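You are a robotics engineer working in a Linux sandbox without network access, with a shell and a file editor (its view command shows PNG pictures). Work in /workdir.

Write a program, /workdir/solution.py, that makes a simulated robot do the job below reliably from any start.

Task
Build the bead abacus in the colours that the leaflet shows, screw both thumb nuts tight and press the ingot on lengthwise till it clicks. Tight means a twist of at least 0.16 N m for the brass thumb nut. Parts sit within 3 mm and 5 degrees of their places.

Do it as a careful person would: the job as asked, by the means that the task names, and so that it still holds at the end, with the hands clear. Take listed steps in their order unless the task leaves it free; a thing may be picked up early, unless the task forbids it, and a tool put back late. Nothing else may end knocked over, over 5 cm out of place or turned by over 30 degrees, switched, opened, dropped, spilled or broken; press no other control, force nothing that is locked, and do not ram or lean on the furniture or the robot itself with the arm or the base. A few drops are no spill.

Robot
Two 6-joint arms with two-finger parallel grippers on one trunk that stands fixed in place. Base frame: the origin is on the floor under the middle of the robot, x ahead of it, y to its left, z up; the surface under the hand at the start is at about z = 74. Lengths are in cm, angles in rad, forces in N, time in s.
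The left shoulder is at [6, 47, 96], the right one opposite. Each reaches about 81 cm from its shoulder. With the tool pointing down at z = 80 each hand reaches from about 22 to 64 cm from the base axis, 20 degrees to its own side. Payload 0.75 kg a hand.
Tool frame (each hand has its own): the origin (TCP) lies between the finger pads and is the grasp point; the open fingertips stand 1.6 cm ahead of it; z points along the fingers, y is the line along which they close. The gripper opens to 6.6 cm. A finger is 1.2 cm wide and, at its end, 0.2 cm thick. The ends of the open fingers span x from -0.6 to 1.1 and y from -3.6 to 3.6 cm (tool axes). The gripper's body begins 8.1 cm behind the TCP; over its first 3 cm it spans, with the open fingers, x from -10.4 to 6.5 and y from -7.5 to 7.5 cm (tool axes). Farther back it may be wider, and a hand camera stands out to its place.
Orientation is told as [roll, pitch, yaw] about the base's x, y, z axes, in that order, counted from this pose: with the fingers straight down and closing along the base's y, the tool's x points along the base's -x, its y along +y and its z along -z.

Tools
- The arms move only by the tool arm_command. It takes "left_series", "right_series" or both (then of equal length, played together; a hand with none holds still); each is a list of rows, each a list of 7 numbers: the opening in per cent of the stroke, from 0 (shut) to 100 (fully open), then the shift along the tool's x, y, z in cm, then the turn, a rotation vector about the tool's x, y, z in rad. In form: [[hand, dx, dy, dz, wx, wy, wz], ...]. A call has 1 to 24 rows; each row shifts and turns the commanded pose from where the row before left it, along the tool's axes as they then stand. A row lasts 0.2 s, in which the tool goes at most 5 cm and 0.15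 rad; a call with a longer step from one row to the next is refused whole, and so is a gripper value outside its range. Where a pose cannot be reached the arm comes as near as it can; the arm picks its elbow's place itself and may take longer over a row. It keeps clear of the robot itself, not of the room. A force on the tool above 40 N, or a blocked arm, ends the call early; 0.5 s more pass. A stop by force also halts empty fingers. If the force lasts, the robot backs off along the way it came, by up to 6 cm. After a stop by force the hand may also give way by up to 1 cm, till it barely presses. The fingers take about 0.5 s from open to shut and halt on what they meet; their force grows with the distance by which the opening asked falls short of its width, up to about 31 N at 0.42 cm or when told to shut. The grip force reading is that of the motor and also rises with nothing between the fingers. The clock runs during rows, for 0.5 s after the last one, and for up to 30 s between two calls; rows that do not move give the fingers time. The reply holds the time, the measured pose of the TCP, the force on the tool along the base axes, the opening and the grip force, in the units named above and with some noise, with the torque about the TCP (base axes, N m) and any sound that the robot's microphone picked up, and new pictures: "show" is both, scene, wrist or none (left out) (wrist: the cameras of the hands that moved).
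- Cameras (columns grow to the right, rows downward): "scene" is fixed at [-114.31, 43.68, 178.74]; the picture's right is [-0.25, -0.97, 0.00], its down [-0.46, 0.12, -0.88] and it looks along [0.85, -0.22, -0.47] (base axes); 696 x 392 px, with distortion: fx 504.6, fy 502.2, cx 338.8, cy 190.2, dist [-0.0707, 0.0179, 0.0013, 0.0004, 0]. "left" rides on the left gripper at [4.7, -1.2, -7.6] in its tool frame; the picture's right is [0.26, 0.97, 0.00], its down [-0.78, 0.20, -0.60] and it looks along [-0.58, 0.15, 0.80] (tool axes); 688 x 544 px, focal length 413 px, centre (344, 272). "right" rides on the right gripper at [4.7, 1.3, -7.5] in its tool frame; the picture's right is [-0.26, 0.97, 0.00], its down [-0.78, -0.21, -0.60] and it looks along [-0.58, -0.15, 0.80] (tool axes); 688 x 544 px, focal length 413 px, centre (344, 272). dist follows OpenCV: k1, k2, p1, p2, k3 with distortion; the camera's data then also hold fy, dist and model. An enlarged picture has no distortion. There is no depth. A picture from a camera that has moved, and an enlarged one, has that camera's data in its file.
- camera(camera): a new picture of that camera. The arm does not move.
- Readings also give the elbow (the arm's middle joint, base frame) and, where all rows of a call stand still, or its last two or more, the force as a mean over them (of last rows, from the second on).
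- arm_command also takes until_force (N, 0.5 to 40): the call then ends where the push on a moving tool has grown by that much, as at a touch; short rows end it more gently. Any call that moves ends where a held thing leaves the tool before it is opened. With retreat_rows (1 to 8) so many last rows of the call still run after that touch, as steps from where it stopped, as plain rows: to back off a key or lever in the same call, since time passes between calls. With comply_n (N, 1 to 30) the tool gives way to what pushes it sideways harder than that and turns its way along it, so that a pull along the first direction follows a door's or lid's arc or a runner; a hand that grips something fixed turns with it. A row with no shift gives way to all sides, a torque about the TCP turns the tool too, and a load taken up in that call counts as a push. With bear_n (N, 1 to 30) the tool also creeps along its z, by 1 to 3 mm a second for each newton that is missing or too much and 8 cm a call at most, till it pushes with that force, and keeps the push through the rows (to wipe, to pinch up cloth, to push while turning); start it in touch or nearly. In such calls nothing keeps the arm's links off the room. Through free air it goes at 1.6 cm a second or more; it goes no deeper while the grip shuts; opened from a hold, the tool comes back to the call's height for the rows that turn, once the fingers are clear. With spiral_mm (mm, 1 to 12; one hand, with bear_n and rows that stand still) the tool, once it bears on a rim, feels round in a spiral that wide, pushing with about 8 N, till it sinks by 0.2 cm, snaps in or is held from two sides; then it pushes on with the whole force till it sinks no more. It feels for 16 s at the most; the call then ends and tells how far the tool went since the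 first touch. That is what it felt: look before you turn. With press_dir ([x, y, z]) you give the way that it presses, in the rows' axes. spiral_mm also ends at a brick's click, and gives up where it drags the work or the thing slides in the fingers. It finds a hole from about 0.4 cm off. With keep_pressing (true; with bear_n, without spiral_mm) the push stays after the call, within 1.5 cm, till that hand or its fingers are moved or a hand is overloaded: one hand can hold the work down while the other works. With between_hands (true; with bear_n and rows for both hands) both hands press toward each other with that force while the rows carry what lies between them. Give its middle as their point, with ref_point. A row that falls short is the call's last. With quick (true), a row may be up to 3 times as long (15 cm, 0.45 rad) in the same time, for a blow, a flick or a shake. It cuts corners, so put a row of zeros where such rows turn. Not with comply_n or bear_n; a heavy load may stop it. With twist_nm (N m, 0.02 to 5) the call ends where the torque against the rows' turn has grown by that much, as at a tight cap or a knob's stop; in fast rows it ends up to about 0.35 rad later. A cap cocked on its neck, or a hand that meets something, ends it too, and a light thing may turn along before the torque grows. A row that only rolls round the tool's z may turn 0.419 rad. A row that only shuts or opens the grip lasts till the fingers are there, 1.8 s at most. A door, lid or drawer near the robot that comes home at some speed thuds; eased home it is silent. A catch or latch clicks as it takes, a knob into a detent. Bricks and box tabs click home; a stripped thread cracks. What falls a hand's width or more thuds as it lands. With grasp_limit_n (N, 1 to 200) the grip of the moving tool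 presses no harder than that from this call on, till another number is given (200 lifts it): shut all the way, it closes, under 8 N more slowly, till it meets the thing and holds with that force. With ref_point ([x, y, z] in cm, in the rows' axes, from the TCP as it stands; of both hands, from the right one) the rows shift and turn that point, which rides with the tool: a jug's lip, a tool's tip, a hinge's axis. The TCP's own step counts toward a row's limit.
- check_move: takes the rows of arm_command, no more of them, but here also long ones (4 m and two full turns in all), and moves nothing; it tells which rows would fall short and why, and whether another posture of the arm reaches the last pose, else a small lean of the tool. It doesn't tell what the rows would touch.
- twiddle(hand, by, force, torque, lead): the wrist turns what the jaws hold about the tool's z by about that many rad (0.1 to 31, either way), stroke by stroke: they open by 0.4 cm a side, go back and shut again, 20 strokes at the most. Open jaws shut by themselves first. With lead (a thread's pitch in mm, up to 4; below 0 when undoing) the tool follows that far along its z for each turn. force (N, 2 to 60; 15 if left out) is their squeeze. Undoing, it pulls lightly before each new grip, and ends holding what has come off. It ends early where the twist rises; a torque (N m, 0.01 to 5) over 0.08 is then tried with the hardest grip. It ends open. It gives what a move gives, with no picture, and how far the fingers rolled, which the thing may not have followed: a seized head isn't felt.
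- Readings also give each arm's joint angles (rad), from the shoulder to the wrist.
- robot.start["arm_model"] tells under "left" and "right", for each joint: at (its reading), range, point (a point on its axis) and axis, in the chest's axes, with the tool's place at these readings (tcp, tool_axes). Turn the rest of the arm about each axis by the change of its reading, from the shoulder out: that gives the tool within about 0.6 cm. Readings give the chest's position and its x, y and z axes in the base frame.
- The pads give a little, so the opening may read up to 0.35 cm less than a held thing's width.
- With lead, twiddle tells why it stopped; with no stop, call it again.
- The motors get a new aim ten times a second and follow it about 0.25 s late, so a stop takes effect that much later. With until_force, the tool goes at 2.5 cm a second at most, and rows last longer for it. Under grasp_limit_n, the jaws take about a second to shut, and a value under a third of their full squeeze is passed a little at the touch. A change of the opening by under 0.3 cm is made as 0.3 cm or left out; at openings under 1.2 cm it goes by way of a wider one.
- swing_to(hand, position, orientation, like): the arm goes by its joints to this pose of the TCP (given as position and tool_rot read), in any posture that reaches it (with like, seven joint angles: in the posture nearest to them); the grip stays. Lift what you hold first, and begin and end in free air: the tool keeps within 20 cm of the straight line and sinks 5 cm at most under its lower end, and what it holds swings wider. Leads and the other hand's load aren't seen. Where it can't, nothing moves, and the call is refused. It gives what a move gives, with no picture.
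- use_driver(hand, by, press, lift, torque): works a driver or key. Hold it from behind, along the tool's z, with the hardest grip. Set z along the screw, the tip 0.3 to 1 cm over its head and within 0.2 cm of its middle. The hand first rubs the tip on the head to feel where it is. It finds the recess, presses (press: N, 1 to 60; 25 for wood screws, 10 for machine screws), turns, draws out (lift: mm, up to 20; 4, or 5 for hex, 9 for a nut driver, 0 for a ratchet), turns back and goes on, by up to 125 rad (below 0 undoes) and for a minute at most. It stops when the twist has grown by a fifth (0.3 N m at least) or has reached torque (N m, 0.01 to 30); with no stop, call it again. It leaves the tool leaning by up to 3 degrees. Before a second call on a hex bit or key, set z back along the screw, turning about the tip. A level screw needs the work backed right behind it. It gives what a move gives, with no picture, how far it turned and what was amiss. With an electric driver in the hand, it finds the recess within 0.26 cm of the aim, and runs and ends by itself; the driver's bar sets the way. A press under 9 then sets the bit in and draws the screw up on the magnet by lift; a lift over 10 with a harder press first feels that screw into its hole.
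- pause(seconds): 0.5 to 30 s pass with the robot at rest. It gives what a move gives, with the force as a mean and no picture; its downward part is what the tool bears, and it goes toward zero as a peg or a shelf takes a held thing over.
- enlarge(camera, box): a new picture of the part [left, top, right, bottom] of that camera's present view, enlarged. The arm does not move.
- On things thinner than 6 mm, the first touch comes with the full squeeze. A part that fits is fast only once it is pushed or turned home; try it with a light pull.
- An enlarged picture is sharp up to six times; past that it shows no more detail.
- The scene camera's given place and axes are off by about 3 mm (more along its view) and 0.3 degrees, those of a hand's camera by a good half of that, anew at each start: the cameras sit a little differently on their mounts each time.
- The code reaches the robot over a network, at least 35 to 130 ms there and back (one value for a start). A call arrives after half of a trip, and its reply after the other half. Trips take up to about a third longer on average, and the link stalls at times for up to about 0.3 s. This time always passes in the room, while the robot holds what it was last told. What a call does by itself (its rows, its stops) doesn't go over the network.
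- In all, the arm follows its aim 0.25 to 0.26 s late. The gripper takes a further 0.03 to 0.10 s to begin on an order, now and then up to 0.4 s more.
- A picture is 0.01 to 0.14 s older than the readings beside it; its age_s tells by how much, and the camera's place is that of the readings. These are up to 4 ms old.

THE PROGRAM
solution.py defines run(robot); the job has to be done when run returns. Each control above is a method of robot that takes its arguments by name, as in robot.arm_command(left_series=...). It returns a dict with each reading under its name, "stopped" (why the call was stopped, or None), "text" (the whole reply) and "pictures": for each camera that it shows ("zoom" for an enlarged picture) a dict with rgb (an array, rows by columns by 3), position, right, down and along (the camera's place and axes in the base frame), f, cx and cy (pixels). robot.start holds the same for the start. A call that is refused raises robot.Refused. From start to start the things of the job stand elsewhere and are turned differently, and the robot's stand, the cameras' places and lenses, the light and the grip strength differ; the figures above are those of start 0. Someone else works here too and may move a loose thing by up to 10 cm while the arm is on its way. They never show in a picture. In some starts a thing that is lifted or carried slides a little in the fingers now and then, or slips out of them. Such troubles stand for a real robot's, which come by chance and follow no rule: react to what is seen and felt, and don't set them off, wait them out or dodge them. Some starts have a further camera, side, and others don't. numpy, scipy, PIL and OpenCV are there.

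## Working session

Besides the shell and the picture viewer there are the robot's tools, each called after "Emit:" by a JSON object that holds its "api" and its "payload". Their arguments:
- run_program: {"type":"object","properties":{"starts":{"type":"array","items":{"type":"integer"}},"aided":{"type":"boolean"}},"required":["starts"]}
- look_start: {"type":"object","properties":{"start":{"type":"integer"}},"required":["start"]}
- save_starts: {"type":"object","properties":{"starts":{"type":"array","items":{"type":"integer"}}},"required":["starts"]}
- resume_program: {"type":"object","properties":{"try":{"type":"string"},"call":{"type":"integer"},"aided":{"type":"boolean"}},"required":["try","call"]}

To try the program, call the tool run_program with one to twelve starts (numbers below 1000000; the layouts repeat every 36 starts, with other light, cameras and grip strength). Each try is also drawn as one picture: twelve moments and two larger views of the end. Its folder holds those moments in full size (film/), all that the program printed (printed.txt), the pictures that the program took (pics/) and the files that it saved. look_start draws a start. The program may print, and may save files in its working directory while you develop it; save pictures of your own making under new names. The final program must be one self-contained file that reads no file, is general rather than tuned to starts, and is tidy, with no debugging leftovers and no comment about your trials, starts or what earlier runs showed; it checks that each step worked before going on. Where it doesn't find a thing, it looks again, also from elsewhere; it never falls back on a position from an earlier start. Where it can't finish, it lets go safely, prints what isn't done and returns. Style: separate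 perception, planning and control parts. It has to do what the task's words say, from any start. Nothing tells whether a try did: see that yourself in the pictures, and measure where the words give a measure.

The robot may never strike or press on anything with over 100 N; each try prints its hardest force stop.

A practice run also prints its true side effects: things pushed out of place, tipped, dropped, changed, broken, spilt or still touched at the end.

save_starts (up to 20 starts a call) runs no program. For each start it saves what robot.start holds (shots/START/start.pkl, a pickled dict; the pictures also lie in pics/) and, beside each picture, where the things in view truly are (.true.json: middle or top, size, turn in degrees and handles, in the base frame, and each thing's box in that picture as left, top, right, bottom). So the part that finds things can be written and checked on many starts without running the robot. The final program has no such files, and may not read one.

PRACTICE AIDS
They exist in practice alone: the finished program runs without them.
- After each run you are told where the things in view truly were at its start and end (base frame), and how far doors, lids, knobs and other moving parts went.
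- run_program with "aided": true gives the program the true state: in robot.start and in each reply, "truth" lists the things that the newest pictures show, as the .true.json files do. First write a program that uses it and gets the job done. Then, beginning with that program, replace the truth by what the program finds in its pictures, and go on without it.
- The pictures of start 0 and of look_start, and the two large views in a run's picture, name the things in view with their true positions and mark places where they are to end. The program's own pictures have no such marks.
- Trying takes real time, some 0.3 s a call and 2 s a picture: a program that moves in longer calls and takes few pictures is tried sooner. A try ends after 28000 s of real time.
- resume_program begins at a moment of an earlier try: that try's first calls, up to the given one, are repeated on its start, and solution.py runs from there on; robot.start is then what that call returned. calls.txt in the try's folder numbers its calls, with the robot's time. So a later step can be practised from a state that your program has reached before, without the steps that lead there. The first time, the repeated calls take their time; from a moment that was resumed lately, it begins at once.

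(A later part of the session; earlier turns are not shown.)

```bash
cd /workdir && ls && wc -l src/*.py && cat dev/build.py
```

```text
dev
pics
runs
shots
snap
solution.py
src
start0
tmp
    19 src/a_head.py
   128 src/b_geometry.py
   125 src/c_shapes.py
   178 src/d_view.py
   173 src/e_finding.py
   163 src/f_scene.py
   112 src/f_seen_close.py
   535 src/g_planning.py
   243 src/h_arm.py
   367 src/i_hand.py
   204 src/j_job.py
  2247 total
"""python3 dev/build.py            -> final self-contained solution.py
python3 dev/build.py dev [replay_dir upto]  -> logging stub round a snapshot of the source"""
import sys,glob,time,os
src='\n\n'.join(open(f).read() for f in sorted(glob.glob('/workdir/src/*.py')))
compile(src,'solution.py','exec')
if len(sys.argv)==1: open('/workdir/solution.py','w').write(src); print('final',src.count('\n'),'lines'); sys.exit()
name='/workdir/snap/%s.py'%time.strftime('%d_%H%M%S'); open(name,'w').write(src)
skip=int(os.environ.get('SKIP',0))
args=', %r, %d'%('/workdir/'+sys.argv[2],int(sys.argv[3])) if len(sys.argv)>3 else ''
open('/workdir/solution.py','w').write(f'''import os
os.environ['OMP_NUM_THREADS']=os.environ['OPENBLAS_NUM_THREADS']='1'
import sys; sys.path.insert(0,'/workdir/dev')
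from load import load
from tap import Tap
import tracer,traceback
def run(robot):
    S=load(files=[{name!r}]); tap=Tap(robot{args}); out=open('trace.txt','w'); tracer.install(S,tap,out)
    init=S.Job.__init__
    def skipping(j,r): init(j,r); j.steps_done={skip}
    S.Job.__init__=skipping
    if {os.environ.get('PATCH','')!r}: exec(open('/workdir/'+{os.environ.get('PATCH','')!r}).read(),dict(S=S,tap=tap,out=out))
    try: S.run(tap)
    except BaseException: traceback.print_exc(file=out); out.flush(); print('CRASH')
''')
print(name)
v2 final built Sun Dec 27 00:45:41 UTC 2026: dev-stub run 029 6/6 ok
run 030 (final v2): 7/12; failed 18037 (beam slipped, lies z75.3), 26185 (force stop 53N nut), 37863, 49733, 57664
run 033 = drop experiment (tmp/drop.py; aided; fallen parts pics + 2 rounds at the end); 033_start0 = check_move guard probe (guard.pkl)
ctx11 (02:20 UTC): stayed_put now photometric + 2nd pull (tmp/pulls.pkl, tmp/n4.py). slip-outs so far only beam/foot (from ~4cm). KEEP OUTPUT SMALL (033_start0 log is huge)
```

```bash
cd /workdir && python3 dev/build.py && python3 dev/lint.py; awk 'length>120' solution.py | wc -l; cat src/a_head.py src/b_geometry.py src/c_shapes.py src/d_view.py
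```

```text
final 2267 lines
unused def run
undefined set()
long lines []
0
"""Builds the bead abacus with two soft arms and their hand cameras.

Lengths are in cm, angles in rad, forces in N. The file has five parts: geometry,
the kit's shapes, perception, planning, control; the job itself comes last.
"""
from collections import Counter
from contextlib import contextmanager, suppress
from dataclasses import dataclass, field
from functools import cached_property
from itertools import islice, product

import cv2
import numpy as np
from numpy.linalg import inv, norm
from scipy import ndimage
from scipy.spatial import ConvexHull
from scipy.spatial.transform import Rotation

rad = np.radians
# ---------------------------------------------------------------- geometry

DOWN = np.diag([-1.0, 1.0, -1.0])       # tool axes with the fingers straight down
UP = np.array([0.0, 0.0, 1.0])


def rotation(vector):
    return cv2.Rodrigues(np.asarray(vector, float))[0]


def rotation_vector(matrix):
    return Rotation.from_matrix(matrix).as_rotvec()


def about(axis, angle):
    """Rotations about the x, y or z axis (0, 1, 2); takes an array of angles too."""
    angle = np.asarray(angle, float)
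    i, j = (axis + 1) % 3, (axis + 2) % 3
    R = np.zeros(angle.shape + (3, 3))
    R[..., axis, axis] = 1
    R[..., i, i] = R[..., j, j] = np.cos(angle)
    R[..., j, i] = np.sin(angle)
    R[..., i, j] = -np.sin(angle)
    return R


def pose(position=(0, 0, 0), R=np.eye(3)):
    position, R = np.asarray(position, float), np.asarray(R, float)
    T = np.zeros(np.broadcast_shapes(position.shape[:-1], R.shape[:-2]) + (4, 4))
    T[..., :3, :3], T[..., :3, 3], T[..., 3, 3] = R, position, 1
    return T


def upright(x, y, z, yaw=0.0):
    return pose([x, y, z], about(2, yaw))


def shifted(T, shift):
    return pose(T[..., :3, 3] + shift, T[..., :3, :3])


def apply(T, points):
    return np.asarray(points, float) @ np.swapaxes(T[..., :3, :3], -1, -2) + (
        T[:3, 3] if T.ndim == 2 else T[..., None, :3, 3])


def yaw_of(T):
    return np.arctan2(T[1, 0], T[0, 0])


def lean_of(T):
    """Angle between a frame's z axis and the vertical, whichever way up."""
    return np.arccos(min(abs(T[2, 2]), 1.0))


def wrap(angle, period=2 * np.pi):
    return (angle + period / 2) % period - period / 2


def grid(*axes):
    return np.stack(np.meshgrid(*axes, indexing="ij"), -1).reshape(-1, len(axes))


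def outline_gap(xy, T, size, corner=0.0):
    """Distance of points outside (positive) or inside a rectangle with rounded corners."""
    local = np.abs((xy - T[:2, 3]) @ T[:2, :2]) - np.divide(size[:2], 2) + corner
    return norm(np.maximum(local, 0), axis=-1) + np.minimum(local.max(-1), 0) - corner


def tool_axes(heading, tilt=0.0, roll=0.0):
    """Fingers down, their tips swung out towards `heading` by `tilt`, then rolled."""
    return about(2, heading) @ about(1, -np.asarray(tilt)) @ DOWN @ about(2, roll)


class Kinematics:
    """Closed-form model of one arm: waist, shoulder, elbow and a three-joint wrist."""
    UPPER = np.array([5.955, 0.0, 30.0])
    FOREARM = 30.0
    HAND = 19.975
    JOINTS = [0, 1, 3, 4, 5, 6]         # the readings hold one unused entry
    MARGIN = np.array([0.15, 0.03, 0.15, 0.15, 0.15, 0.15])

    def __init__(self, start, side):
        model = start["arm_model"][side]
        self.shoulder = np.add(start["chest position"], model["point"][1])
        mirror = np.sign(model["axis"][0][2])
        self.signs = np.array([mirror, 1, 1, mirror, 1, mirror])
        self.low, self.high = np.array(model["range"])[self.JOINTS].T

    def links(self, q):
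        """Elbow position, wrist position and tool pose."""
        a = np.moveaxis(q * self.signs, -1, 0)
        R = about(2, a[0]) @ about(1, a[1])
        elbow = self.shoulder + R @ self.UPPER
        R = R @ about(1, a[2])
        wrist = elbow + R[..., 2] * self.FOREARM
        R = R @ about(2, a[3]) @ about(1, a[4]) @ about(2, a[5])
        return elbow, wrist, pose(wrist + R[..., 2] * self.HAND, R)

    def forward(self, q):
        return self.links(q)[2]

    def inverse(self, T):
        """Joint angles with the elbow up and the wrist bent down; NaN out of reach."""
        d = T[..., :3, 3] - self.HAND * T[..., :3, 2] - self.shoulder
        span, upper, fore = np.linalg.norm(d, axis=-1), np.linalg.norm(self.UPPER), self.FOREARM
        with np.errstate(invalid="ignore"):
            line = np.arccos(d[..., 2] / span)
            first = line - np.arccos((upper**2 + span**2 - fore**2) / (2 * upper * span))
            second = line + np.arccos((fore**2 + span**2 - upper**2) / (2 * fore * span))
        waist = np.arctan2(d[..., 1], d[..., 0])
        lift = first - np.arctan2(self.UPPER[0], self.UPPER[2])
        M = np.swapaxes(about(2, waist) @ about(1, second), -1, -2) @ T[..., :3, :3]
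        return self.signs * np.stack([
            waist, lift, second - lift, np.arctan2(M[..., 1, 2], M[..., 0, 2]),
            np.arccos(np.clip(M[..., 2, 2], -1, 1)), np.arctan2(M[..., 2, 1], -M[..., 2, 0])], -1)

    def jacobian(self, q, point=(0, 0, 0)):
        """Shift of a point of the tool (cm) and turn of the tool (rad) per rad of each joint."""
        step = 1e-5
        T, moved = self.forward(q), self.forward(q + step * np.eye(6))
        shift = (moved - T)[:, :3] @ np.append(point, 1)
        return np.hstack([shift, rotation_vector(moved[:, :3, :3] @ T[:3, :3].T)]).T / step

    def comfortable(self, q):
        """Well inside the joint ranges, with the elbow and the wrist not stretched out."""
        inside = ((q > self.low + self.MARGIN) & (q < self.high - self.MARGIN)).all(-1)
        return inside & (q[..., 2] > 0.55) & (q[..., 4] > 0.2) & (np.abs(q[..., 3]) < 1.3)
# ---------------------------------------------------------------- the kit's shapes
# Every part has its origin in the middle of its underside and its length along x.


class Solid:
    """A convex body, given by its corners."""

    def __init__(self, corners):
        self.corners = np.asarray(corners, float)
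        planes = ConvexHull(self.corners).equations
        self.planes = planes[np.unique(planes.round(3), axis=0, return_index=True)[1]]

    def hides(self, eye, points, margin=0.0):
        """Whether the body, grown by `margin`, lies between the eye and each point."""
        normal = self.planes[:, :3]
        outside = normal @ eye + self.planes[:, 3] - margin
        rate = (points - eye) @ normal.T
        with np.errstate(divide="ignore", invalid="ignore"):
            cut = -outside / rate
        enter = np.where(rate < 0, cut, 0).max(1)
        leave = np.where(rate >= 0, cut, 1).min(1)
        return np.maximum(enter, 0) < np.minimum(leave, 0.995)


@dataclass
class Shape:
    """Convex bodies, and closed lines on upward faces (holes, rims) that show as edges."""
    solids: list
    rims: list = field(default_factory=list)


def circle(radius, z, x=0.0, count=24):
    angle = np.arange(count) * 2 * np.pi / count
    return np.stack([x + radius * np.cos(angle), radius * np.sin(angle), np.full(count, z)], 1)


def turned(profile, x=0.0, count=24):
    return Solid(np.vstack([circle(radius, z, x, count) for radius, z in profile]))


def rectangle(length, width, z):
    return np.array([[i * length / 2, j * width / 2, z]
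                     for i, j in ((1, 1), (-1, 1), (-1, -1), (1, -1))])


def bar_shape(length, width, height, holes):
    top = rectangle(length, width, height)
    return Shape([Solid(np.vstack([rectangle(length, width, 0), top]))],
                 [circle(radius, height, x) for x, radius in holes])


RODS = (-4.4, 0.0, 4.4)
POSTS = (-8.3, 8.3)
PIN_TOP = {-8.3: 17.4, -4.4: 16.4, 0.0: 17.4, 4.4: 16.4, 8.3: 17.4}
FOOT_SIZE = (20.5, 7.5, 2.4)
BEAM_SEAT, RAIL_SEAT, RAIL_TOP = 10.6, 15.2, 16.6
FULL_OPENING = 6.6

COLOURS = ("red", "green", "white", "yellow")
BARS = ("beam", "rail")
ROUND = (*COLOURS, "nut")
SMALL = (*ROUND, "ingot")
FASTENED = ("nut", "ingot")
SIZE = {"nut": (2.3, 2.3, 2.2), "ingot": (4.0, 2.6, 2.4), "foot": FOOT_SIZE,
        "beam": (19.6, 2.7, 1.2), "rail": (20.5, 3.0, 1.4),
        **{colour: (2.8, 2.8, 1.6) for colour in COLOURS}}


def corner_of(kind):
    return 1.1 if kind in SMALL else 0.0


def bead_shape():
    side = [(0.85, 0.0), (1.24, 0.18), (1.39, 0.45)]
    return Shape([turned(side + [(radius, 1.6 - z) for radius, z in side], count=32)],
                 [circle(0.35, 1.45)])


def nut_shape():
    return Shape([turned([(1.15, 0.0), (1.15, 1.25), (0.87, 1.7), (0.5, 2.07), (0.05, 2.2)])])


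def ingot_shape():
    rim = circle(1.0, 0.0, count=32)
    rim = rim * [1.96, 1.31, 0] + (1.61 + 0.57 * rim[:, :1] ** 2) * UP
    return Shape([Solid(np.vstack([rim, circle(1.05, 1.1)])), turned([(0.93, 0.0), (1.05, 1.1)])])


def foot_shape():
    solids = [Solid(np.vstack([rectangle(*FOOT_SIZE[:2], 0), rectangle(*FOOT_SIZE)]))]
    for x, top in PIN_TOP.items():
        root = RAIL_SEAT if x in POSTS else FOOT_SIZE[2]
        solids.append(turned([(0.29, root), (0.29, top - 0.25), (0.16, top)], x, 16))
    for x in POSTS:
        solids += [turned([(1.05, FOOT_SIZE[2]), (1.05, BEAM_SEAT)], x),
                   turned([(0.645, BEAM_SEAT), (0.645, RAIL_SEAT - 0.15), (0.52, RAIL_SEAT)], x)]
    return Shape(solids)


SHAPES = {"nut": nut_shape(), "ingot": ingot_shape(), "foot": foot_shape(),
          "beam": bar_shape(*SIZE["beam"], [(x, 0.36) for x in RODS] + [(x, 0.7) for x in POSTS]),
          "rail": bar_shape(*SIZE["rail"], [(x, 0.36) for x in RODS + POSTS]),
          **dict.fromkeys(COLOURS, bead_shape())}

# A bar that has dropped may stand on its edge; it then counts as a kind of its own.
EDGEWISE = "edgewise "
ON_EDGE = {EDGEWISE + kind: kind for kind in BARS}
SIZE.update({name: np.take(SIZE[kind], [0, 2, 1]) for name, kind in ON_EDGE.items()})
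SHAPES.update({name: bar_shape(*SIZE[name], []) for name in ON_EDGE})


# The leaflet's origin is in the middle of its lower front edge; it leans back along y.
SHEET_SIZE = (42.1, 30.4)
SHEET = pose(R=about(0, rad(60.4)))
SHEET_CORNERS = apply(SHEET, rectangle(*SHEET_SIZE, 0) + [0, SHEET_SIZE[1] / 2, 0])
SHEET_SHAPE = Shape([Solid([*SHEET_CORNERS, [0, 10, 13]])])
LEAFLET = Solid([*SHEET_CORNERS, [-21, 21, 0], [21, 21, 0]])


def finger_shape(opening):
    """Both fingers in the tool frame."""
    corners = np.array([[0.85, -0.015, 1.53], [-0.15, -0.015, 1.53], [0.756, 0.195, 1.755],
                        [-2.707, 0.696, -5.5], [-2.707, 2.5, -5.5],
                        [2.236, 3.291, -5.5], [2.236, 0.5, -5.5]]) + [0, opening / 2, 0]
    return Shape([Solid(corners), Solid(corners * [1, -1, 1])])
# ---------------------------------------------------------------- perception: pictures


def camera_frame(picture):
    left, _, right = np.linalg.svd(np.stack([picture[k] for k in ("right", "down", "along")], 1))
    return pose(picture["position"], left @ right)


class Camera:
    """The lens that took a picture, set in a given pose."""

    def __init__(self, picture, frame, blockers=()):
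        self.focal = picture["f"]
        self.centre = np.array([picture["cx"], picture["cy"]]) - 0.5
        self.size = np.array(picture["rgb"].shape[1::-1])
        self.frame = frame
        self.blockers = list(blockers)      # (shape, pose) of what stands in the way

    @property
    def eye(self):
        return self.frame[:3, 3]

    def project(self, points):
        local = (points - self.eye) @ self.frame[:3, :3]
        return local[..., :2] / np.maximum(local[..., 2:], 0.5) * self.focal + self.centre

    def inside(self, pixels, border=1):
        return ((pixels >= border) & (pixels < self.size - 1 - border)).all(-1)

    def hidden(self, points, bodies, margin=0.1):
        result = np.zeros(len(points), bool)
        for shape, T in bodies:
            back = inv(T)
            eye, local = apply(back, self.eye), apply(back, points)
            for solid in shape.solids:
                result |= solid.hides(eye, local, margin)
        return result

    def silhouette(self, bodies, grow=0):
        """The pixels that these bodies take up, grown or shrunk by so many."""
        mask = np.zeros(self.size[::-1], np.uint8)
        for shape, T in bodies:
            for solid in shape.solids:
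                corners = self.project(apply(T, solid.corners)).round().astype(np.int32)
                cv2.fillConvexPoly(mask, cv2.convexHull(corners), 1)
        change = cv2.dilate if grow > 0 else cv2.erode
        return change(mask, np.ones((2 * abs(grow) + 1,) * 2, np.uint8)) > 0


class View(Camera):
    """A picture with the pose of the camera that took it."""

    def __init__(self, picture, frame, blockers=()):
        super().__init__(picture, frame, blockers)
        self.rgb = cv2.GaussianBlur(picture["rgb"].astype(np.float32), (0, 0), 0.8)

    def sample(self, image, pixels):
        """Image values at a two-dimensional array of pixel positions."""
        return cv2.remap(image, pixels.astype(np.float32), None, cv2.INTER_LINEAR,
                         borderMode=cv2.BORDER_REPLICATE)

    @cached_property
    def open(self):
        return ~self.silhouette(self.blockers, 6)

    @cached_property
    def tint(self):
        """Log red over green, blue over green, and green, less those of the table nearby."""
        red, green, blue = np.moveaxis(np.log(self.rgb + 4), -1, 0)
        colour = np.dstack([red - green, blue - green, green])
        coarse, usable = np.ascontiguousarray(colour[4::8, 4::8]), self.open[4::8, 4::8]
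        teal = usable & (coarse[..., 0] < -0.1) & (coarse[..., 2] > 3.3)
        table = np.median(coarse[teal], 0) if teal.sum() > 30 else np.float32([-0.24, -0.05, 4.7])
        for blur, tolerance in ((8, [0.15, 0.1, 0.6]), (3, [0.1, 0.07, 0.3])):
            weight = (usable & (np.abs(coarse - table) < tolerance).all(-1)).astype(np.float32)
            table = ((cv2.GaussianBlur(coarse * weight[..., None], (0, 0), blur) + 0.02 * table)
                     / (cv2.GaussianBlur(weight, (0, 0), blur)[..., None] + 0.02))
        return (colour - cv2.resize(table, tuple(self.size))).astype(np.float16)

    @cached_property
    def bare(self):
        """The pixels that show nothing but table, in light or in shadow."""
        tint = np.maximum(self.tint, [-np.inf, -np.inf, 0]).astype(np.float32)
        return norm(tint / np.float32([0.12, 0.1, 0.27]), axis=-1) < 1.15


def trace(view, corners, spacing):
    """Evenly spaced points on a closed line, with the line's normals in the picture."""
    pixels = view.project(corners)
    step = np.roll(pixels, -1, 0) - pixels
    length = norm(step, axis=1) + 1e-9
    reach = np.append(0, np.cumsum(length))
    count = int(np.clip(reach[-1] / spacing, 12, 400))
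    along = (np.arange(count) + 0.5) * reach[-1] / count
    k = np.searchsorted(reach, along) - 1
    share = (along - reach[k]) / length[k]
    depth = np.maximum((corners - view.eye) @ view.frame[:3, 2], 0.5)
    share = share * depth[k] / (share * depth[k] + (1 - share) * np.roll(depth, -1)[k])
    points = corners[k] + share[:, None] * (np.roll(corners, -1, 0) - corners)[k]
    return points, (step[:, ::-1] * [1, -1] / length[:, None])[k]


def visible_edges(view, shape, T, blockers=(), spacing=4):
    """Points on the edges of a shape that the view should show, and their normals."""
    lines = [(apply(T, rim), None) for rim in shape.rims]
    for solid in shape.solids:
        corners = apply(T, solid.corners)
        hull = cv2.convexHull(view.project(corners).astype(np.float32), returnPoints=False)
        lines.append((corners[hull.ravel()], solid))
    traces = [trace(view, corners, spacing) for corners, _ in lines]
    points, normals = (np.vstack(column) for column in zip(*traces))
    owner = np.concatenate([[i] * len(t[0]) for i, t in enumerate(traces)])
    keep = view.inside(view.project(points), 4)
    points, normals, owner = points[keep], normals[keep], owner[keep]
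    hidden = view.hidden(points, view.blockers + list(blockers))
    back = inv(T)
    eye, local = apply(back, view.eye), apply(back, points)
    for i, (_, solid) in enumerate(lines):
        if solid is not None and len(shape.solids) > 1:
            hidden |= (owner != i) & solid.hides(eye, local)
    return points[~hidden], normals[~hidden]


def find_edges(view, pixels, normals, spread):
    """Along each normal: how far off the likeliest edge lies, and its contrast."""
    offsets = np.arange(-np.ceil(2.5 * spread) - 1.5, np.ceil(2.5 * spread) + 1.6, 0.5)
    places = pixels[:, None] + normals[:, None] * offsets[:, None]
    side = normals[:, None, ::-1] * [1, -1]
    profile = sum(view.sample(view.rgb, places + shift * side) for shift in (-1.5, 0, 1.5)) / 3
    step = profile[:, 2:] - profile[:, :-2]
    step -= 0.5 * step.mean(-1, keepdims=True)
    contrast = norm(step, axis=-1) / (profile.mean((1, 2))[:, None] + 25)
    before, peak, after = contrast[:, :-2], contrast[:, 1:-1], contrast[:, 2:]
    offsets = offsets[2:-2]
    peak = peak * ((peak >= before) & (peak >= after))
    best = (np.sqrt(peak) * np.exp(-0.25 * (offsets / spread) ** 2)).argmax(1)
    before, peak, after = (a[np.arange(len(best)), best] for a in (before, peak, after))
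    bend = np.minimum(before - 2 * peak + after, -1e-6)
    return offsets[best] + np.clip(0.25 * (before - after) / bend, -0.25, 0.25), peak


@dataclass
class Fit:
    pose: np.ndarray
    support: float = 0.0        # share of the expected edges that were found in place
    count: int = 0              # how many edge points were in view


def fit_pose(view, shape, expected, freedom, start=None, blockers=(), spread=5.0, axes=np.eye(3)):
    """Moves a shape till its edges lie on those of the picture.

    `freedom` gives the likely error of `expected`: three shifts and three turns, along `axes`.
    """
    T = expected if start is None else start
    axes = np.kron(np.eye(2), axes)
    stiffness = axes / np.maximum(freedom, 1e-4) ** 2 @ axes.T
    for spread in np.append(np.geomspace(max(spread, 1.2), 1.2, 5), [1.0, 1.0]):
        points, normals = visible_edges(view, shape, T, blockers)
        if len(points) < 10:
            return Fit(T)
        pixels = view.project(points)
        miss, contrast = find_edges(view, pixels, normals, spread)
        arm = points - T[:3, 3]
        motions = [np.broadcast_to(axis, arm.shape) for axis in np.eye(3)]
        motions += [np.cross(axis, arm) for axis in np.eye(3)]
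        slope = np.stack([((view.project(points + 1e-4 * motion) - pixels) * normals).sum(1) / 1e-4
                          for motion in motions], 1)
        drift = np.append(T[:3, 3] - expected[:3, 3],
                          rotation_vector(T[:3, :3] @ expected[:3, :3].T))
        trust = 0.3 * contrast**2 / (contrast**2 + 0.04**2)
        step = np.zeros(6)
        for _ in range(4):
            weight = trust / (1 + ((miss - slope @ step) / spread) ** 2) ** 2
            step = np.linalg.solve((slope.T * weight) @ slope + stiffness,
                                   (slope.T * weight) @ miss - stiffness @ drift)
        T = pose(T[:3, 3] + step[:3], rotation(step[3:]) @ T[:3, :3])
    found = (np.abs(miss - slope @ step) < 1.3) & (contrast > 0.03)
    return Fit(T, found.mean(), len(found))
```

```bash
cd /workdir && cat src/e_finding.py src/f_scene.py
```

```text
# ---------------------------------------------------------------- perception: finding parts

TINTS = {"red": ((2.0, 0.17, -1.6), (1.2, 0.04, -0.9)),         # from matt to glaring
         "green": ((-0.38, -0.16, 0.44), (-0.16, -0.07, 0.33)),
         "white": ((0.35, -0.03, 0.62), (0.16, 0.05, 0.25)),
         "yellow": ((0.5, -2.0, 0.38), (0.24, -0.55, 0.28)),
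         "nut": ((0.52, -1.25, -0.65), (0.37, -0.8, -0.6)),
         "ingot": ((0.66, -2.0, -0.1), (0.63, -1.1, -0.17)),
         "beam": ((0.52, -0.38, 0.38), (0.2, -0.19, 0.35)),
         "rail": ((0.85, -0.22, -0.55), (0.31, 0.0, 0.15)),
         "table": ((-0.1, 0.03, -1.2), (0.0, 0.0, 0.1))}


@dataclass(eq=False)
class Part:
    kind: str
    pose: np.ndarray

    @property
    def xy(self):
        return self.pose[:2, 3]

    @property
    def middle(self):
        return apply(self.pose, UP * SIZE[self.kind][2] / 2)

    @property
    def outline(self):
        """Points close together on its footprint."""
        length, width, _ = SIZE[self.kind]
        local = grid(np.linspace(-length / 2, length / 2, int(length) + 1),
                     np.linspace(-width / 2, width / 2, int(width) + 1), [0.0])
        return apply(self.pose, local)[:, :2]

    def gap(self, xy):
        return outline_gap(xy, self.pose, SIZE[self.kind], corner_of(self.kind))


def on_table(shift, turn=0.0):
    """The freedom of something that lies flat."""
    return np.array([shift, shift, 0, 0, 0, turn])


def tint_gaps(tints, kinds):
    """How far each tint lies from the range of each of these materials."""
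    scale = np.array([0.07, 0.08, 0.2])
    matt, glaring = (np.array([TINTS[kind][end] for kind in kinds]) / scale for end in (0, 1))
    off, span = np.clip(tints, -2, 2)[..., None, :] / scale - matt, glaring - matt
    share = np.clip((off * span).sum(-1) / (span**2).sum(-1), 0, 1)
    return norm(off - share[..., None] * span, axis=-1)


def material(views, body, kinds=tuple(TINTS)):
    """Which material shows where the body should be; None if that can't be seen."""
    tints = np.vstack([view.tint[view.silhouette([body], -2) & view.open] for view in views])
    if len(tints) < 30:
        return None
    return kinds[tint_gaps(np.median(tints.astype(float), 0), kinds).argmin()]


class Plan:
    """Views laid over one another on one level, as if seen from straight above."""
    CELL = 0.3
    XY = np.stack(np.meshgrid(np.arange(10, 88, CELL), np.arange(-72, 72, CELL), indexing="ij"), -1)

    def __init__(self, views, z, tall=()):
        points = np.dstack([self.XY, np.full(self.XY.shape[:2], z)])
        seen, bare = np.zeros((2, *self.XY.shape[:2]))
        for view in views:
            pixels = view.project(points)
            steep = norm(self.XY - view.eye[:2], axis=-1) < 1.4 * (view.eye[2] - z)
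            unhidden = np.uint8(view.open & ~view.silhouette(tall, 3))
            shown = steep & view.inside(pixels) & (view.sample(unhidden, pixels) > 0)
            seen += shown
            bare += shown * view.sample(np.float32(view.bare), pixels)
        self.bare = bare > 0.3 * seen
        self.covered = (seen > 0) & ~self.bare

    @classmethod
    def cell(cls, xy):
        index = np.rint((np.asarray(xy) - cls.XY[0, 0]) / cls.CELL).astype(int)
        return tuple(np.moveaxis(np.clip(index, 0, np.subtract(cls.XY.shape[:2], 1)), -1, 0))

    @classmethod
    def distance_to(cls, cells):
        return cv2.distanceTransform(np.uint8(~cells), cv2.DIST_L2, 5) * cls.CELL

    def search(self, size, yaws, least, corner=0.0):
        """Places (x, y, yaw) where that outline is covered with bare table round it, best first."""
        steps = np.arange(-(reach := int((norm(size[:2]) / 2 + 1.5) / self.CELL)), reach + 1)
        patch = np.stack(np.meshgrid(steps, steps, indexing="ij"), -1) * self.CELL
        evidence = np.float32(self.covered) - self.bare
        best, best_yaw = np.full((2, *evidence.shape), -2.0)
        for yaw in yaws:
            gap = outline_gap(patch, upright(0, 0, 0, yaw), size, corner)
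            inner, band = gap < -0.3, (gap > 0.6) & (gap < 1.3)
            score = cv2.filter2D(evidence, -1, inner / inner.sum() - band / band.sum(),
                                 borderType=cv2.BORDER_CONSTANT)
            score = cv2.GaussianBlur(score, (0, 0), 0.8)
            best_yaw[score > best] = yaw
            best = np.maximum(best, score)
        places = []
        while best.max() > least and len(places) < 40:
            peak = np.unravel_index(best.argmax(), best.shape)
            places.append((*self.XY[peak], best_yaw[peak]))
            taken = upright(*self.XY[peak], 0, best_yaw[peak])
            best[outline_gap(self.XY, taken, size, corner) < 0.9] = -2
        return places


def spot_small_parts(view, table):
    """The beads, nuts and ingots that one view shows."""
    parts = []
    for x, y, _ in Plan([view], table + 0.9).search((2.4, 2.4), [0.0], 1.1, corner=1.2):
        kind = material([view], (SHAPES["nut"], upright(x, y, table - 0.2)))
        if kind in SMALL:
            yaws = np.arange(4) * np.pi / 4 if kind == "ingot" else [0.0]
            fits = [fit_pose(view, SHAPES[kind], upright(x, y, table, yaw),
                             on_table(0.5, 0.5 * (kind == "ingot")), spread=3) for yaw in yaws]
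            fit = max(fits, key=lambda fit: fit.support)
            if fit.support > 0.55:
                parts.append(Part(kind, fit.pose))
    return parts


def camera_mount(pictures, told_mount):
    """The camera's true place on the gripper, from where it sees the open fingers."""
    freedom = np.array([0.1, 0.1, 0.15, 0.003, 0.003, 0.003])
    fits = [fit_pose(View(picture, told_mount), finger_shape(FULL_OPENING), np.eye(4), freedom,
                     spread=14) for picture in pictures]
    good = np.array([fit.pose for fit in fits if fit.support > max(f.support for f in fits) - 0.05])
    turn = np.median(rotation_vector(good[:, :3, :3]), 0)
    return inv(pose(np.median(good[:, :3, 3], 0), rotation(turn))) @ told_mount


def calibrate(shots, table):
    """Joint offsets for which all the pictures agree on where the small parts lie.

    A shot is (arm model, camera mount, joint readings, view). Returns the offsets by arm
    model, or None if the pictures have too little in common.
    """
    models = list(dict.fromkeys(shot[0] for shot in shots))
    seen = [(i, part) for i, shot in enumerate(shots) for part in spot_small_parts(shot[3], table)]
    if len(seen) < 20:
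        return None
    source, kinds = np.array([i for i, _ in seen]), np.array([part.kind for _, part in seen])
    rays = np.array([apply(inv(shots[i][3].frame), part.middle) for i, part in seen])
    levels = np.array([part.middle[2] for _, part in seen])
    first, second = np.nonzero((kinds[:, None] == kinds) & (source[:, None] < source))
    noise = np.hypot(*norm(rays, axis=1)[[first, second]]) / 250
    likely = np.tile(rad([1.0, 1.0, 1.0, 2.5, 1.0, 2.5]), len(models))

    def gaps(offsets):
        by_model = dict(zip(models, offsets.reshape(-1, 6)))
        frames = np.array([model.forward(q + by_model[model]) @ mount
                           for model, mount, q, _ in shots])[source]
        ways = np.einsum("nij,nj->ni", frames[:, :3, :3], rays)
        spots = frames[:, :2, 3] + ways[:, :2] * ((levels - frames[:, 2, 3]) / ways[:, 2])[:, None]
        return spots[first] - spots[second]

    offsets = np.zeros(len(likely))
    for scale in np.geomspace(3.0, 0.4, 16):
        miss = gaps(offsets)
        slope = np.stack([(gaps(offsets + step) - miss).ravel() / 1e-5
                          for step in 1e-5 * np.eye(len(offsets))], 1)
        match = np.exp(-0.5 * (miss**2).sum(1) / scale**2)
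        weight = np.repeat(match / (noise**2 + (scale - 0.4) ** 2) / 3, 2)
        offsets -= np.linalg.solve((slope.T * weight) @ slope + np.diag(likely**-2),
                                   (slope.T * weight) @ miss.ravel() + offsets / likely**2)
    matched = np.concatenate([source[first[match > 0.3]], source[second[match > 0.3]]])
    if min(sum(shots[i][0] is model for i in matched) for model in models) < 25:
        return None
    return dict(zip(models, offsets.reshape(-1, 6)))
# ---------------------------------------------------------------- perception: the leaflet

# Where on the sheet the bead steps show the middle one of their three new beads.
BEAD_STEPS = np.array([[-5.05, 21.6], [5.05, 22.05], [15.2, 22.55], [-15.15, 14.1], [5.05, 15.4]])
NEXT_ROD = np.array([1.27, -0.18])


def on_sheet(leaflet, places):
    return apply(leaflet @ SHEET, np.insert(places, 2, 0.0, axis=-1))


def find_leaflet(views, table):
    """The stand of the sheet for which the views show paper inside its edge and none outside."""
    places = grid(np.arange(-24, 24.1, 2), np.arange(-3, 34, 2))
    gap = outline_gap(places, upright(0, SHEET_SIZE[1] / 2, 0), SHEET_SIZE)
    places, wanted = places[gap > -3.5], -np.sign(gap[gap > -3.5])
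    papers = []
    for view in views:
        red, blue, light = np.moveaxis(view.tint, -1, 0)
        paper = (np.abs(red - 0.25) < 0.2) & (np.abs(blue) < 0.15) & (light > -0.15)
        papers.append(np.pad((np.float32(paper) - 0.35) * view.open, 1))
    stands = grid(np.arange(44, 84, 3), np.arange(-39, 40, 3), rad(np.arange(-130, -49, 10)))
    for step in (1.0, 0.35, 0.0):
        frames = pose(np.insert(stands[:, :2], 2, table, axis=1), about(2, stands[:, 2]))
        points = on_sheet(frames, places)
        score = sum(view.sample(paper, view.project(points) + 1) @ wanted
                    for view, paper in zip(views, papers))
        stands = stands[score.argmax()] + step * grid(*[np.arange(-3, 4)] * 3) * [1, 1, rad(3)]
    return frames[score.argmax()] if score.max() > 40 else None


def locate_leaflet(view, leaflet):
    """The leaflet's exact pose, by an outline that parts paper from the rest, as printed lines don't."""
    best, best_score = None, 0.8
    for shift in np.arange(-12, 12.1, 1.2):
        fit = fit_pose(view, SHEET_SHAPE, leaflet @ upright(shift, 0, 0),
                       np.array([0.5, 0.5, 0.2, 0.01, 0.01, 0.02]), spread=8)
        if fit.support > 0.6 and fit.count > 90:
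            points, normals = visible_edges(view, SHEET_SHAPE, fit.pose)
            across = view.project(points)[:, None] + normals[:, None] * [[-3.5], [3.5]]
            steps = np.diff(np.log(view.sample(view.rgb, across) + 4), axis=1)[:, 0]
            if (score := fit.support * np.mean(norm(steps, axis=1) > 0.15)) > best_score:
                best, best_score = fit.pose, score
    return best


def read_leaflet(sights):
    """The colours of the five rows of beads from the bottom up, with None for an unread row.

    Each sight is a view with the leaflet's pose in it.
    The rows are the same from either side, so both outer beads vote on one colour.
    """
    patch = grid(np.linspace(-0.25, 0.25, 5), np.linspace(-0.12, 0.2, 4))
    votes = np.zeros((len(BEAD_STEPS), 2, len(COLOURS)))
    for view, leaflet in sights:
        for (row, step), rod in product(enumerate(BEAD_STEPS), (-1, 0, 1)):
            centres = np.array([step + rod * NEXT_ROD, step + [-3.9, 0]])
            pixels = view.project(on_sheet(leaflet, centres[:, None] + patch))
            if view.inside(pixels).all() and view.sample(np.uint8(view.open), pixels).all():
                bead, paper = np.log(view.sample(view.rgb, pixels) + 4).mean(1)
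                red, green, blue = bead - paper
                lead = {"red": red - green - 0.1, "green": 2 * (green - red), "white": 0.17,
                        "yellow": green - blue - 0.05}
                votes[row, abs(rod), COLOURS.index(max(lead, key=lead.get))] += 1
    clear = (votes.max(-1) > votes.sum(-1) / 2).all(-1)
    return [(COLOURS[outer], COLOURS[middle], COLOURS[outer]) if read else None
            for (middle, outer), read in zip(votes.argmax(-1), clear)]


# ---------------------------------------------------------------- perception: the whole table


def pooled_fit(views, shape, expected, blockers=()):
    """The pose of a thing on the table by the view that shows it best, and its support in all views."""
    fits = [fit_pose(view, shape, expected, on_table(0.5, 0.04), blockers=blockers) for view in views]
    best, counts = max(fits, key=lambda fit: fit.support**3 * fit.count), [fit.count for fit in fits]
    return best, np.dot([fit.support for fit in fits], counts) / (sum(counts) + 20)


def find_foot(views, table):
    for x, y, yaw in Plan(views, table + 2.2).search(FOOT_SIZE, rad(np.arange(0, 180, 4)), 1.2):
        fit, _ = pooled_fit(views, SHAPES["foot"], upright(x, y, table, yaw))
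        if fit.support > 0.5:
            return Part("foot", fit.pose)
    return None


def find_bars(views, table, tall, kinds):
    """Those of these bars that lie flat on the table or stand on edge there."""
    bars = {}
    for x, y, yaw in Plan(views, table + 1.2, tall).search((20, 2.8), rad(np.arange(0, 180, 3)), 1.1):
        guess = upright(x, y, table, yaw)
        kind = material(views, (SHAPES["beam"], guess))
        if kind in kinds and kind not in bars:
            (flat, for_flat), (edgewise, for_edgewise) = (pooled_fit(views, SHAPES[name], guess, tall)
                                                          for name in (kind, EDGEWISE + kind))
            if for_edgewise > max(for_flat, 0.75):
                bars[kind] = Part(EDGEWISE + kind, edgewise.pose)
            elif for_flat > 0.53:
                bars[kind] = Part(kind, flat.pose)
    return list(bars.values())


def find_small_parts(views, table, plan, bars):
    """Merges what the views show singly, and drops what another view shows to be bare table."""
    sightings = [part for view in views for part in spot_small_parts(view, table)]
    parts = []
    while sightings:
        group = max(([other for other in sightings if norm(other.xy - part.xy) < 1.0]
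                     for part in sightings), key=len)
        sightings = [part for part in sightings if part not in group]
        kind = Counter(part.kind for part in group).most_common(1)[0][0]
        group = [part for part in group if part.kind == kind]
        xy = np.median([part.xy for part in group], 0)
        yaw = np.angle(sum(np.exp(2j * yaw_of(part.pose)) for part in group)) / 2
        apart = all(other.gap(xy) > 0.7 for other in parts + bars)
        if apart and plan.covered[Plan.cell(xy + circle(0.6, 0)[:, :2])].mean() > 0.7:
            parts.append(Part(kind, upright(*xy, table, yaw)))
    return parts


class Scene:
    """What lies where on the table, from a round of views."""

    def __init__(self, views, table, leaflet, foot, earlier=None):
        self.table, self.leaflet, self.foot = table, leaflet, foot
        self.mounted = earlier.mounted if earlier else []   # parts on the foot, posed in its frame
        self.misses = earlier.misses if earlier else []     # tool poses that led to a setback
        if earlier and abs(wrap(yaw_of(foot.pose) - yaw_of(earlier.foot.pose))) > np.pi / 2:
            foot.pose = foot.pose @ upright(0, 0, 0, np.pi)
        tall = [(self.shape_of(foot), foot.pose), (Shape([LEAFLET]), leaflet)]
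        plan = Plan(views, table + 0.9, tall)
        bars = find_bars(views, table, tall, set(BARS) - {slot.kind for slot in self.mounted})
        self.parts = bars + find_small_parts(views, table, plan, bars)
        self._map_the_rest(plan)

    def place_foot(self, seen):
        """Notes the foot as standing on the table, with its pins' tips where a view had them."""
        self.foot.pose = upright(*apply(seen, UP * RAIL_TOP)[:2], self.table, yaw_of(seen))

    def shape_of(self, part, but=()):
        """A part's shape; the foot's takes in what is mounted on it."""
        if part is not self.foot:
            return SHAPES[part.kind]
        return Shape(SHAPES["foot"].solids + [Solid(apply(slot.pose, solid.corners))
                                              for slot in self.mounted if slot not in but
                                              for solid in SHAPES[slot.kind].solids])

    def _map_the_rest(self, plan):
        """Distance maps: to the table's edge, and to small and large things that aren't ours."""
        def opened(cells, width):
            disc = cv2.getStructuringElement(cv2.MORPH_ELLIPSE, (int(width / Plan.CELL) | 1,) * 2)
            return cv2.morphologyEx(np.uint8(cells), cv2.MORPH_OPEN, disc) > 0

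        pieces, _ = ndimage.label(opened(plan.bare, 2.0))
        top = pieces == np.bincount(pieces.ravel())[1:].argmax() + 1
        top = cv2.fillConvexPoly(np.uint8(top), cv2.convexHull(cv2.findNonZero(np.uint8(top))), 1) > 0
        strange = plan.covered & top
        for part in [self.foot, *self.parts]:
            strange &= part.gap(Plan.XY) > 1.0
        self.to_edge = Plan.distance_to(~top)
        self.to_clutter = {3.0: Plan.distance_to(opened(strange, 1.2)),     # by likely height
                           14.0: Plan.distance_to(opened(strange, 4.0))}
```

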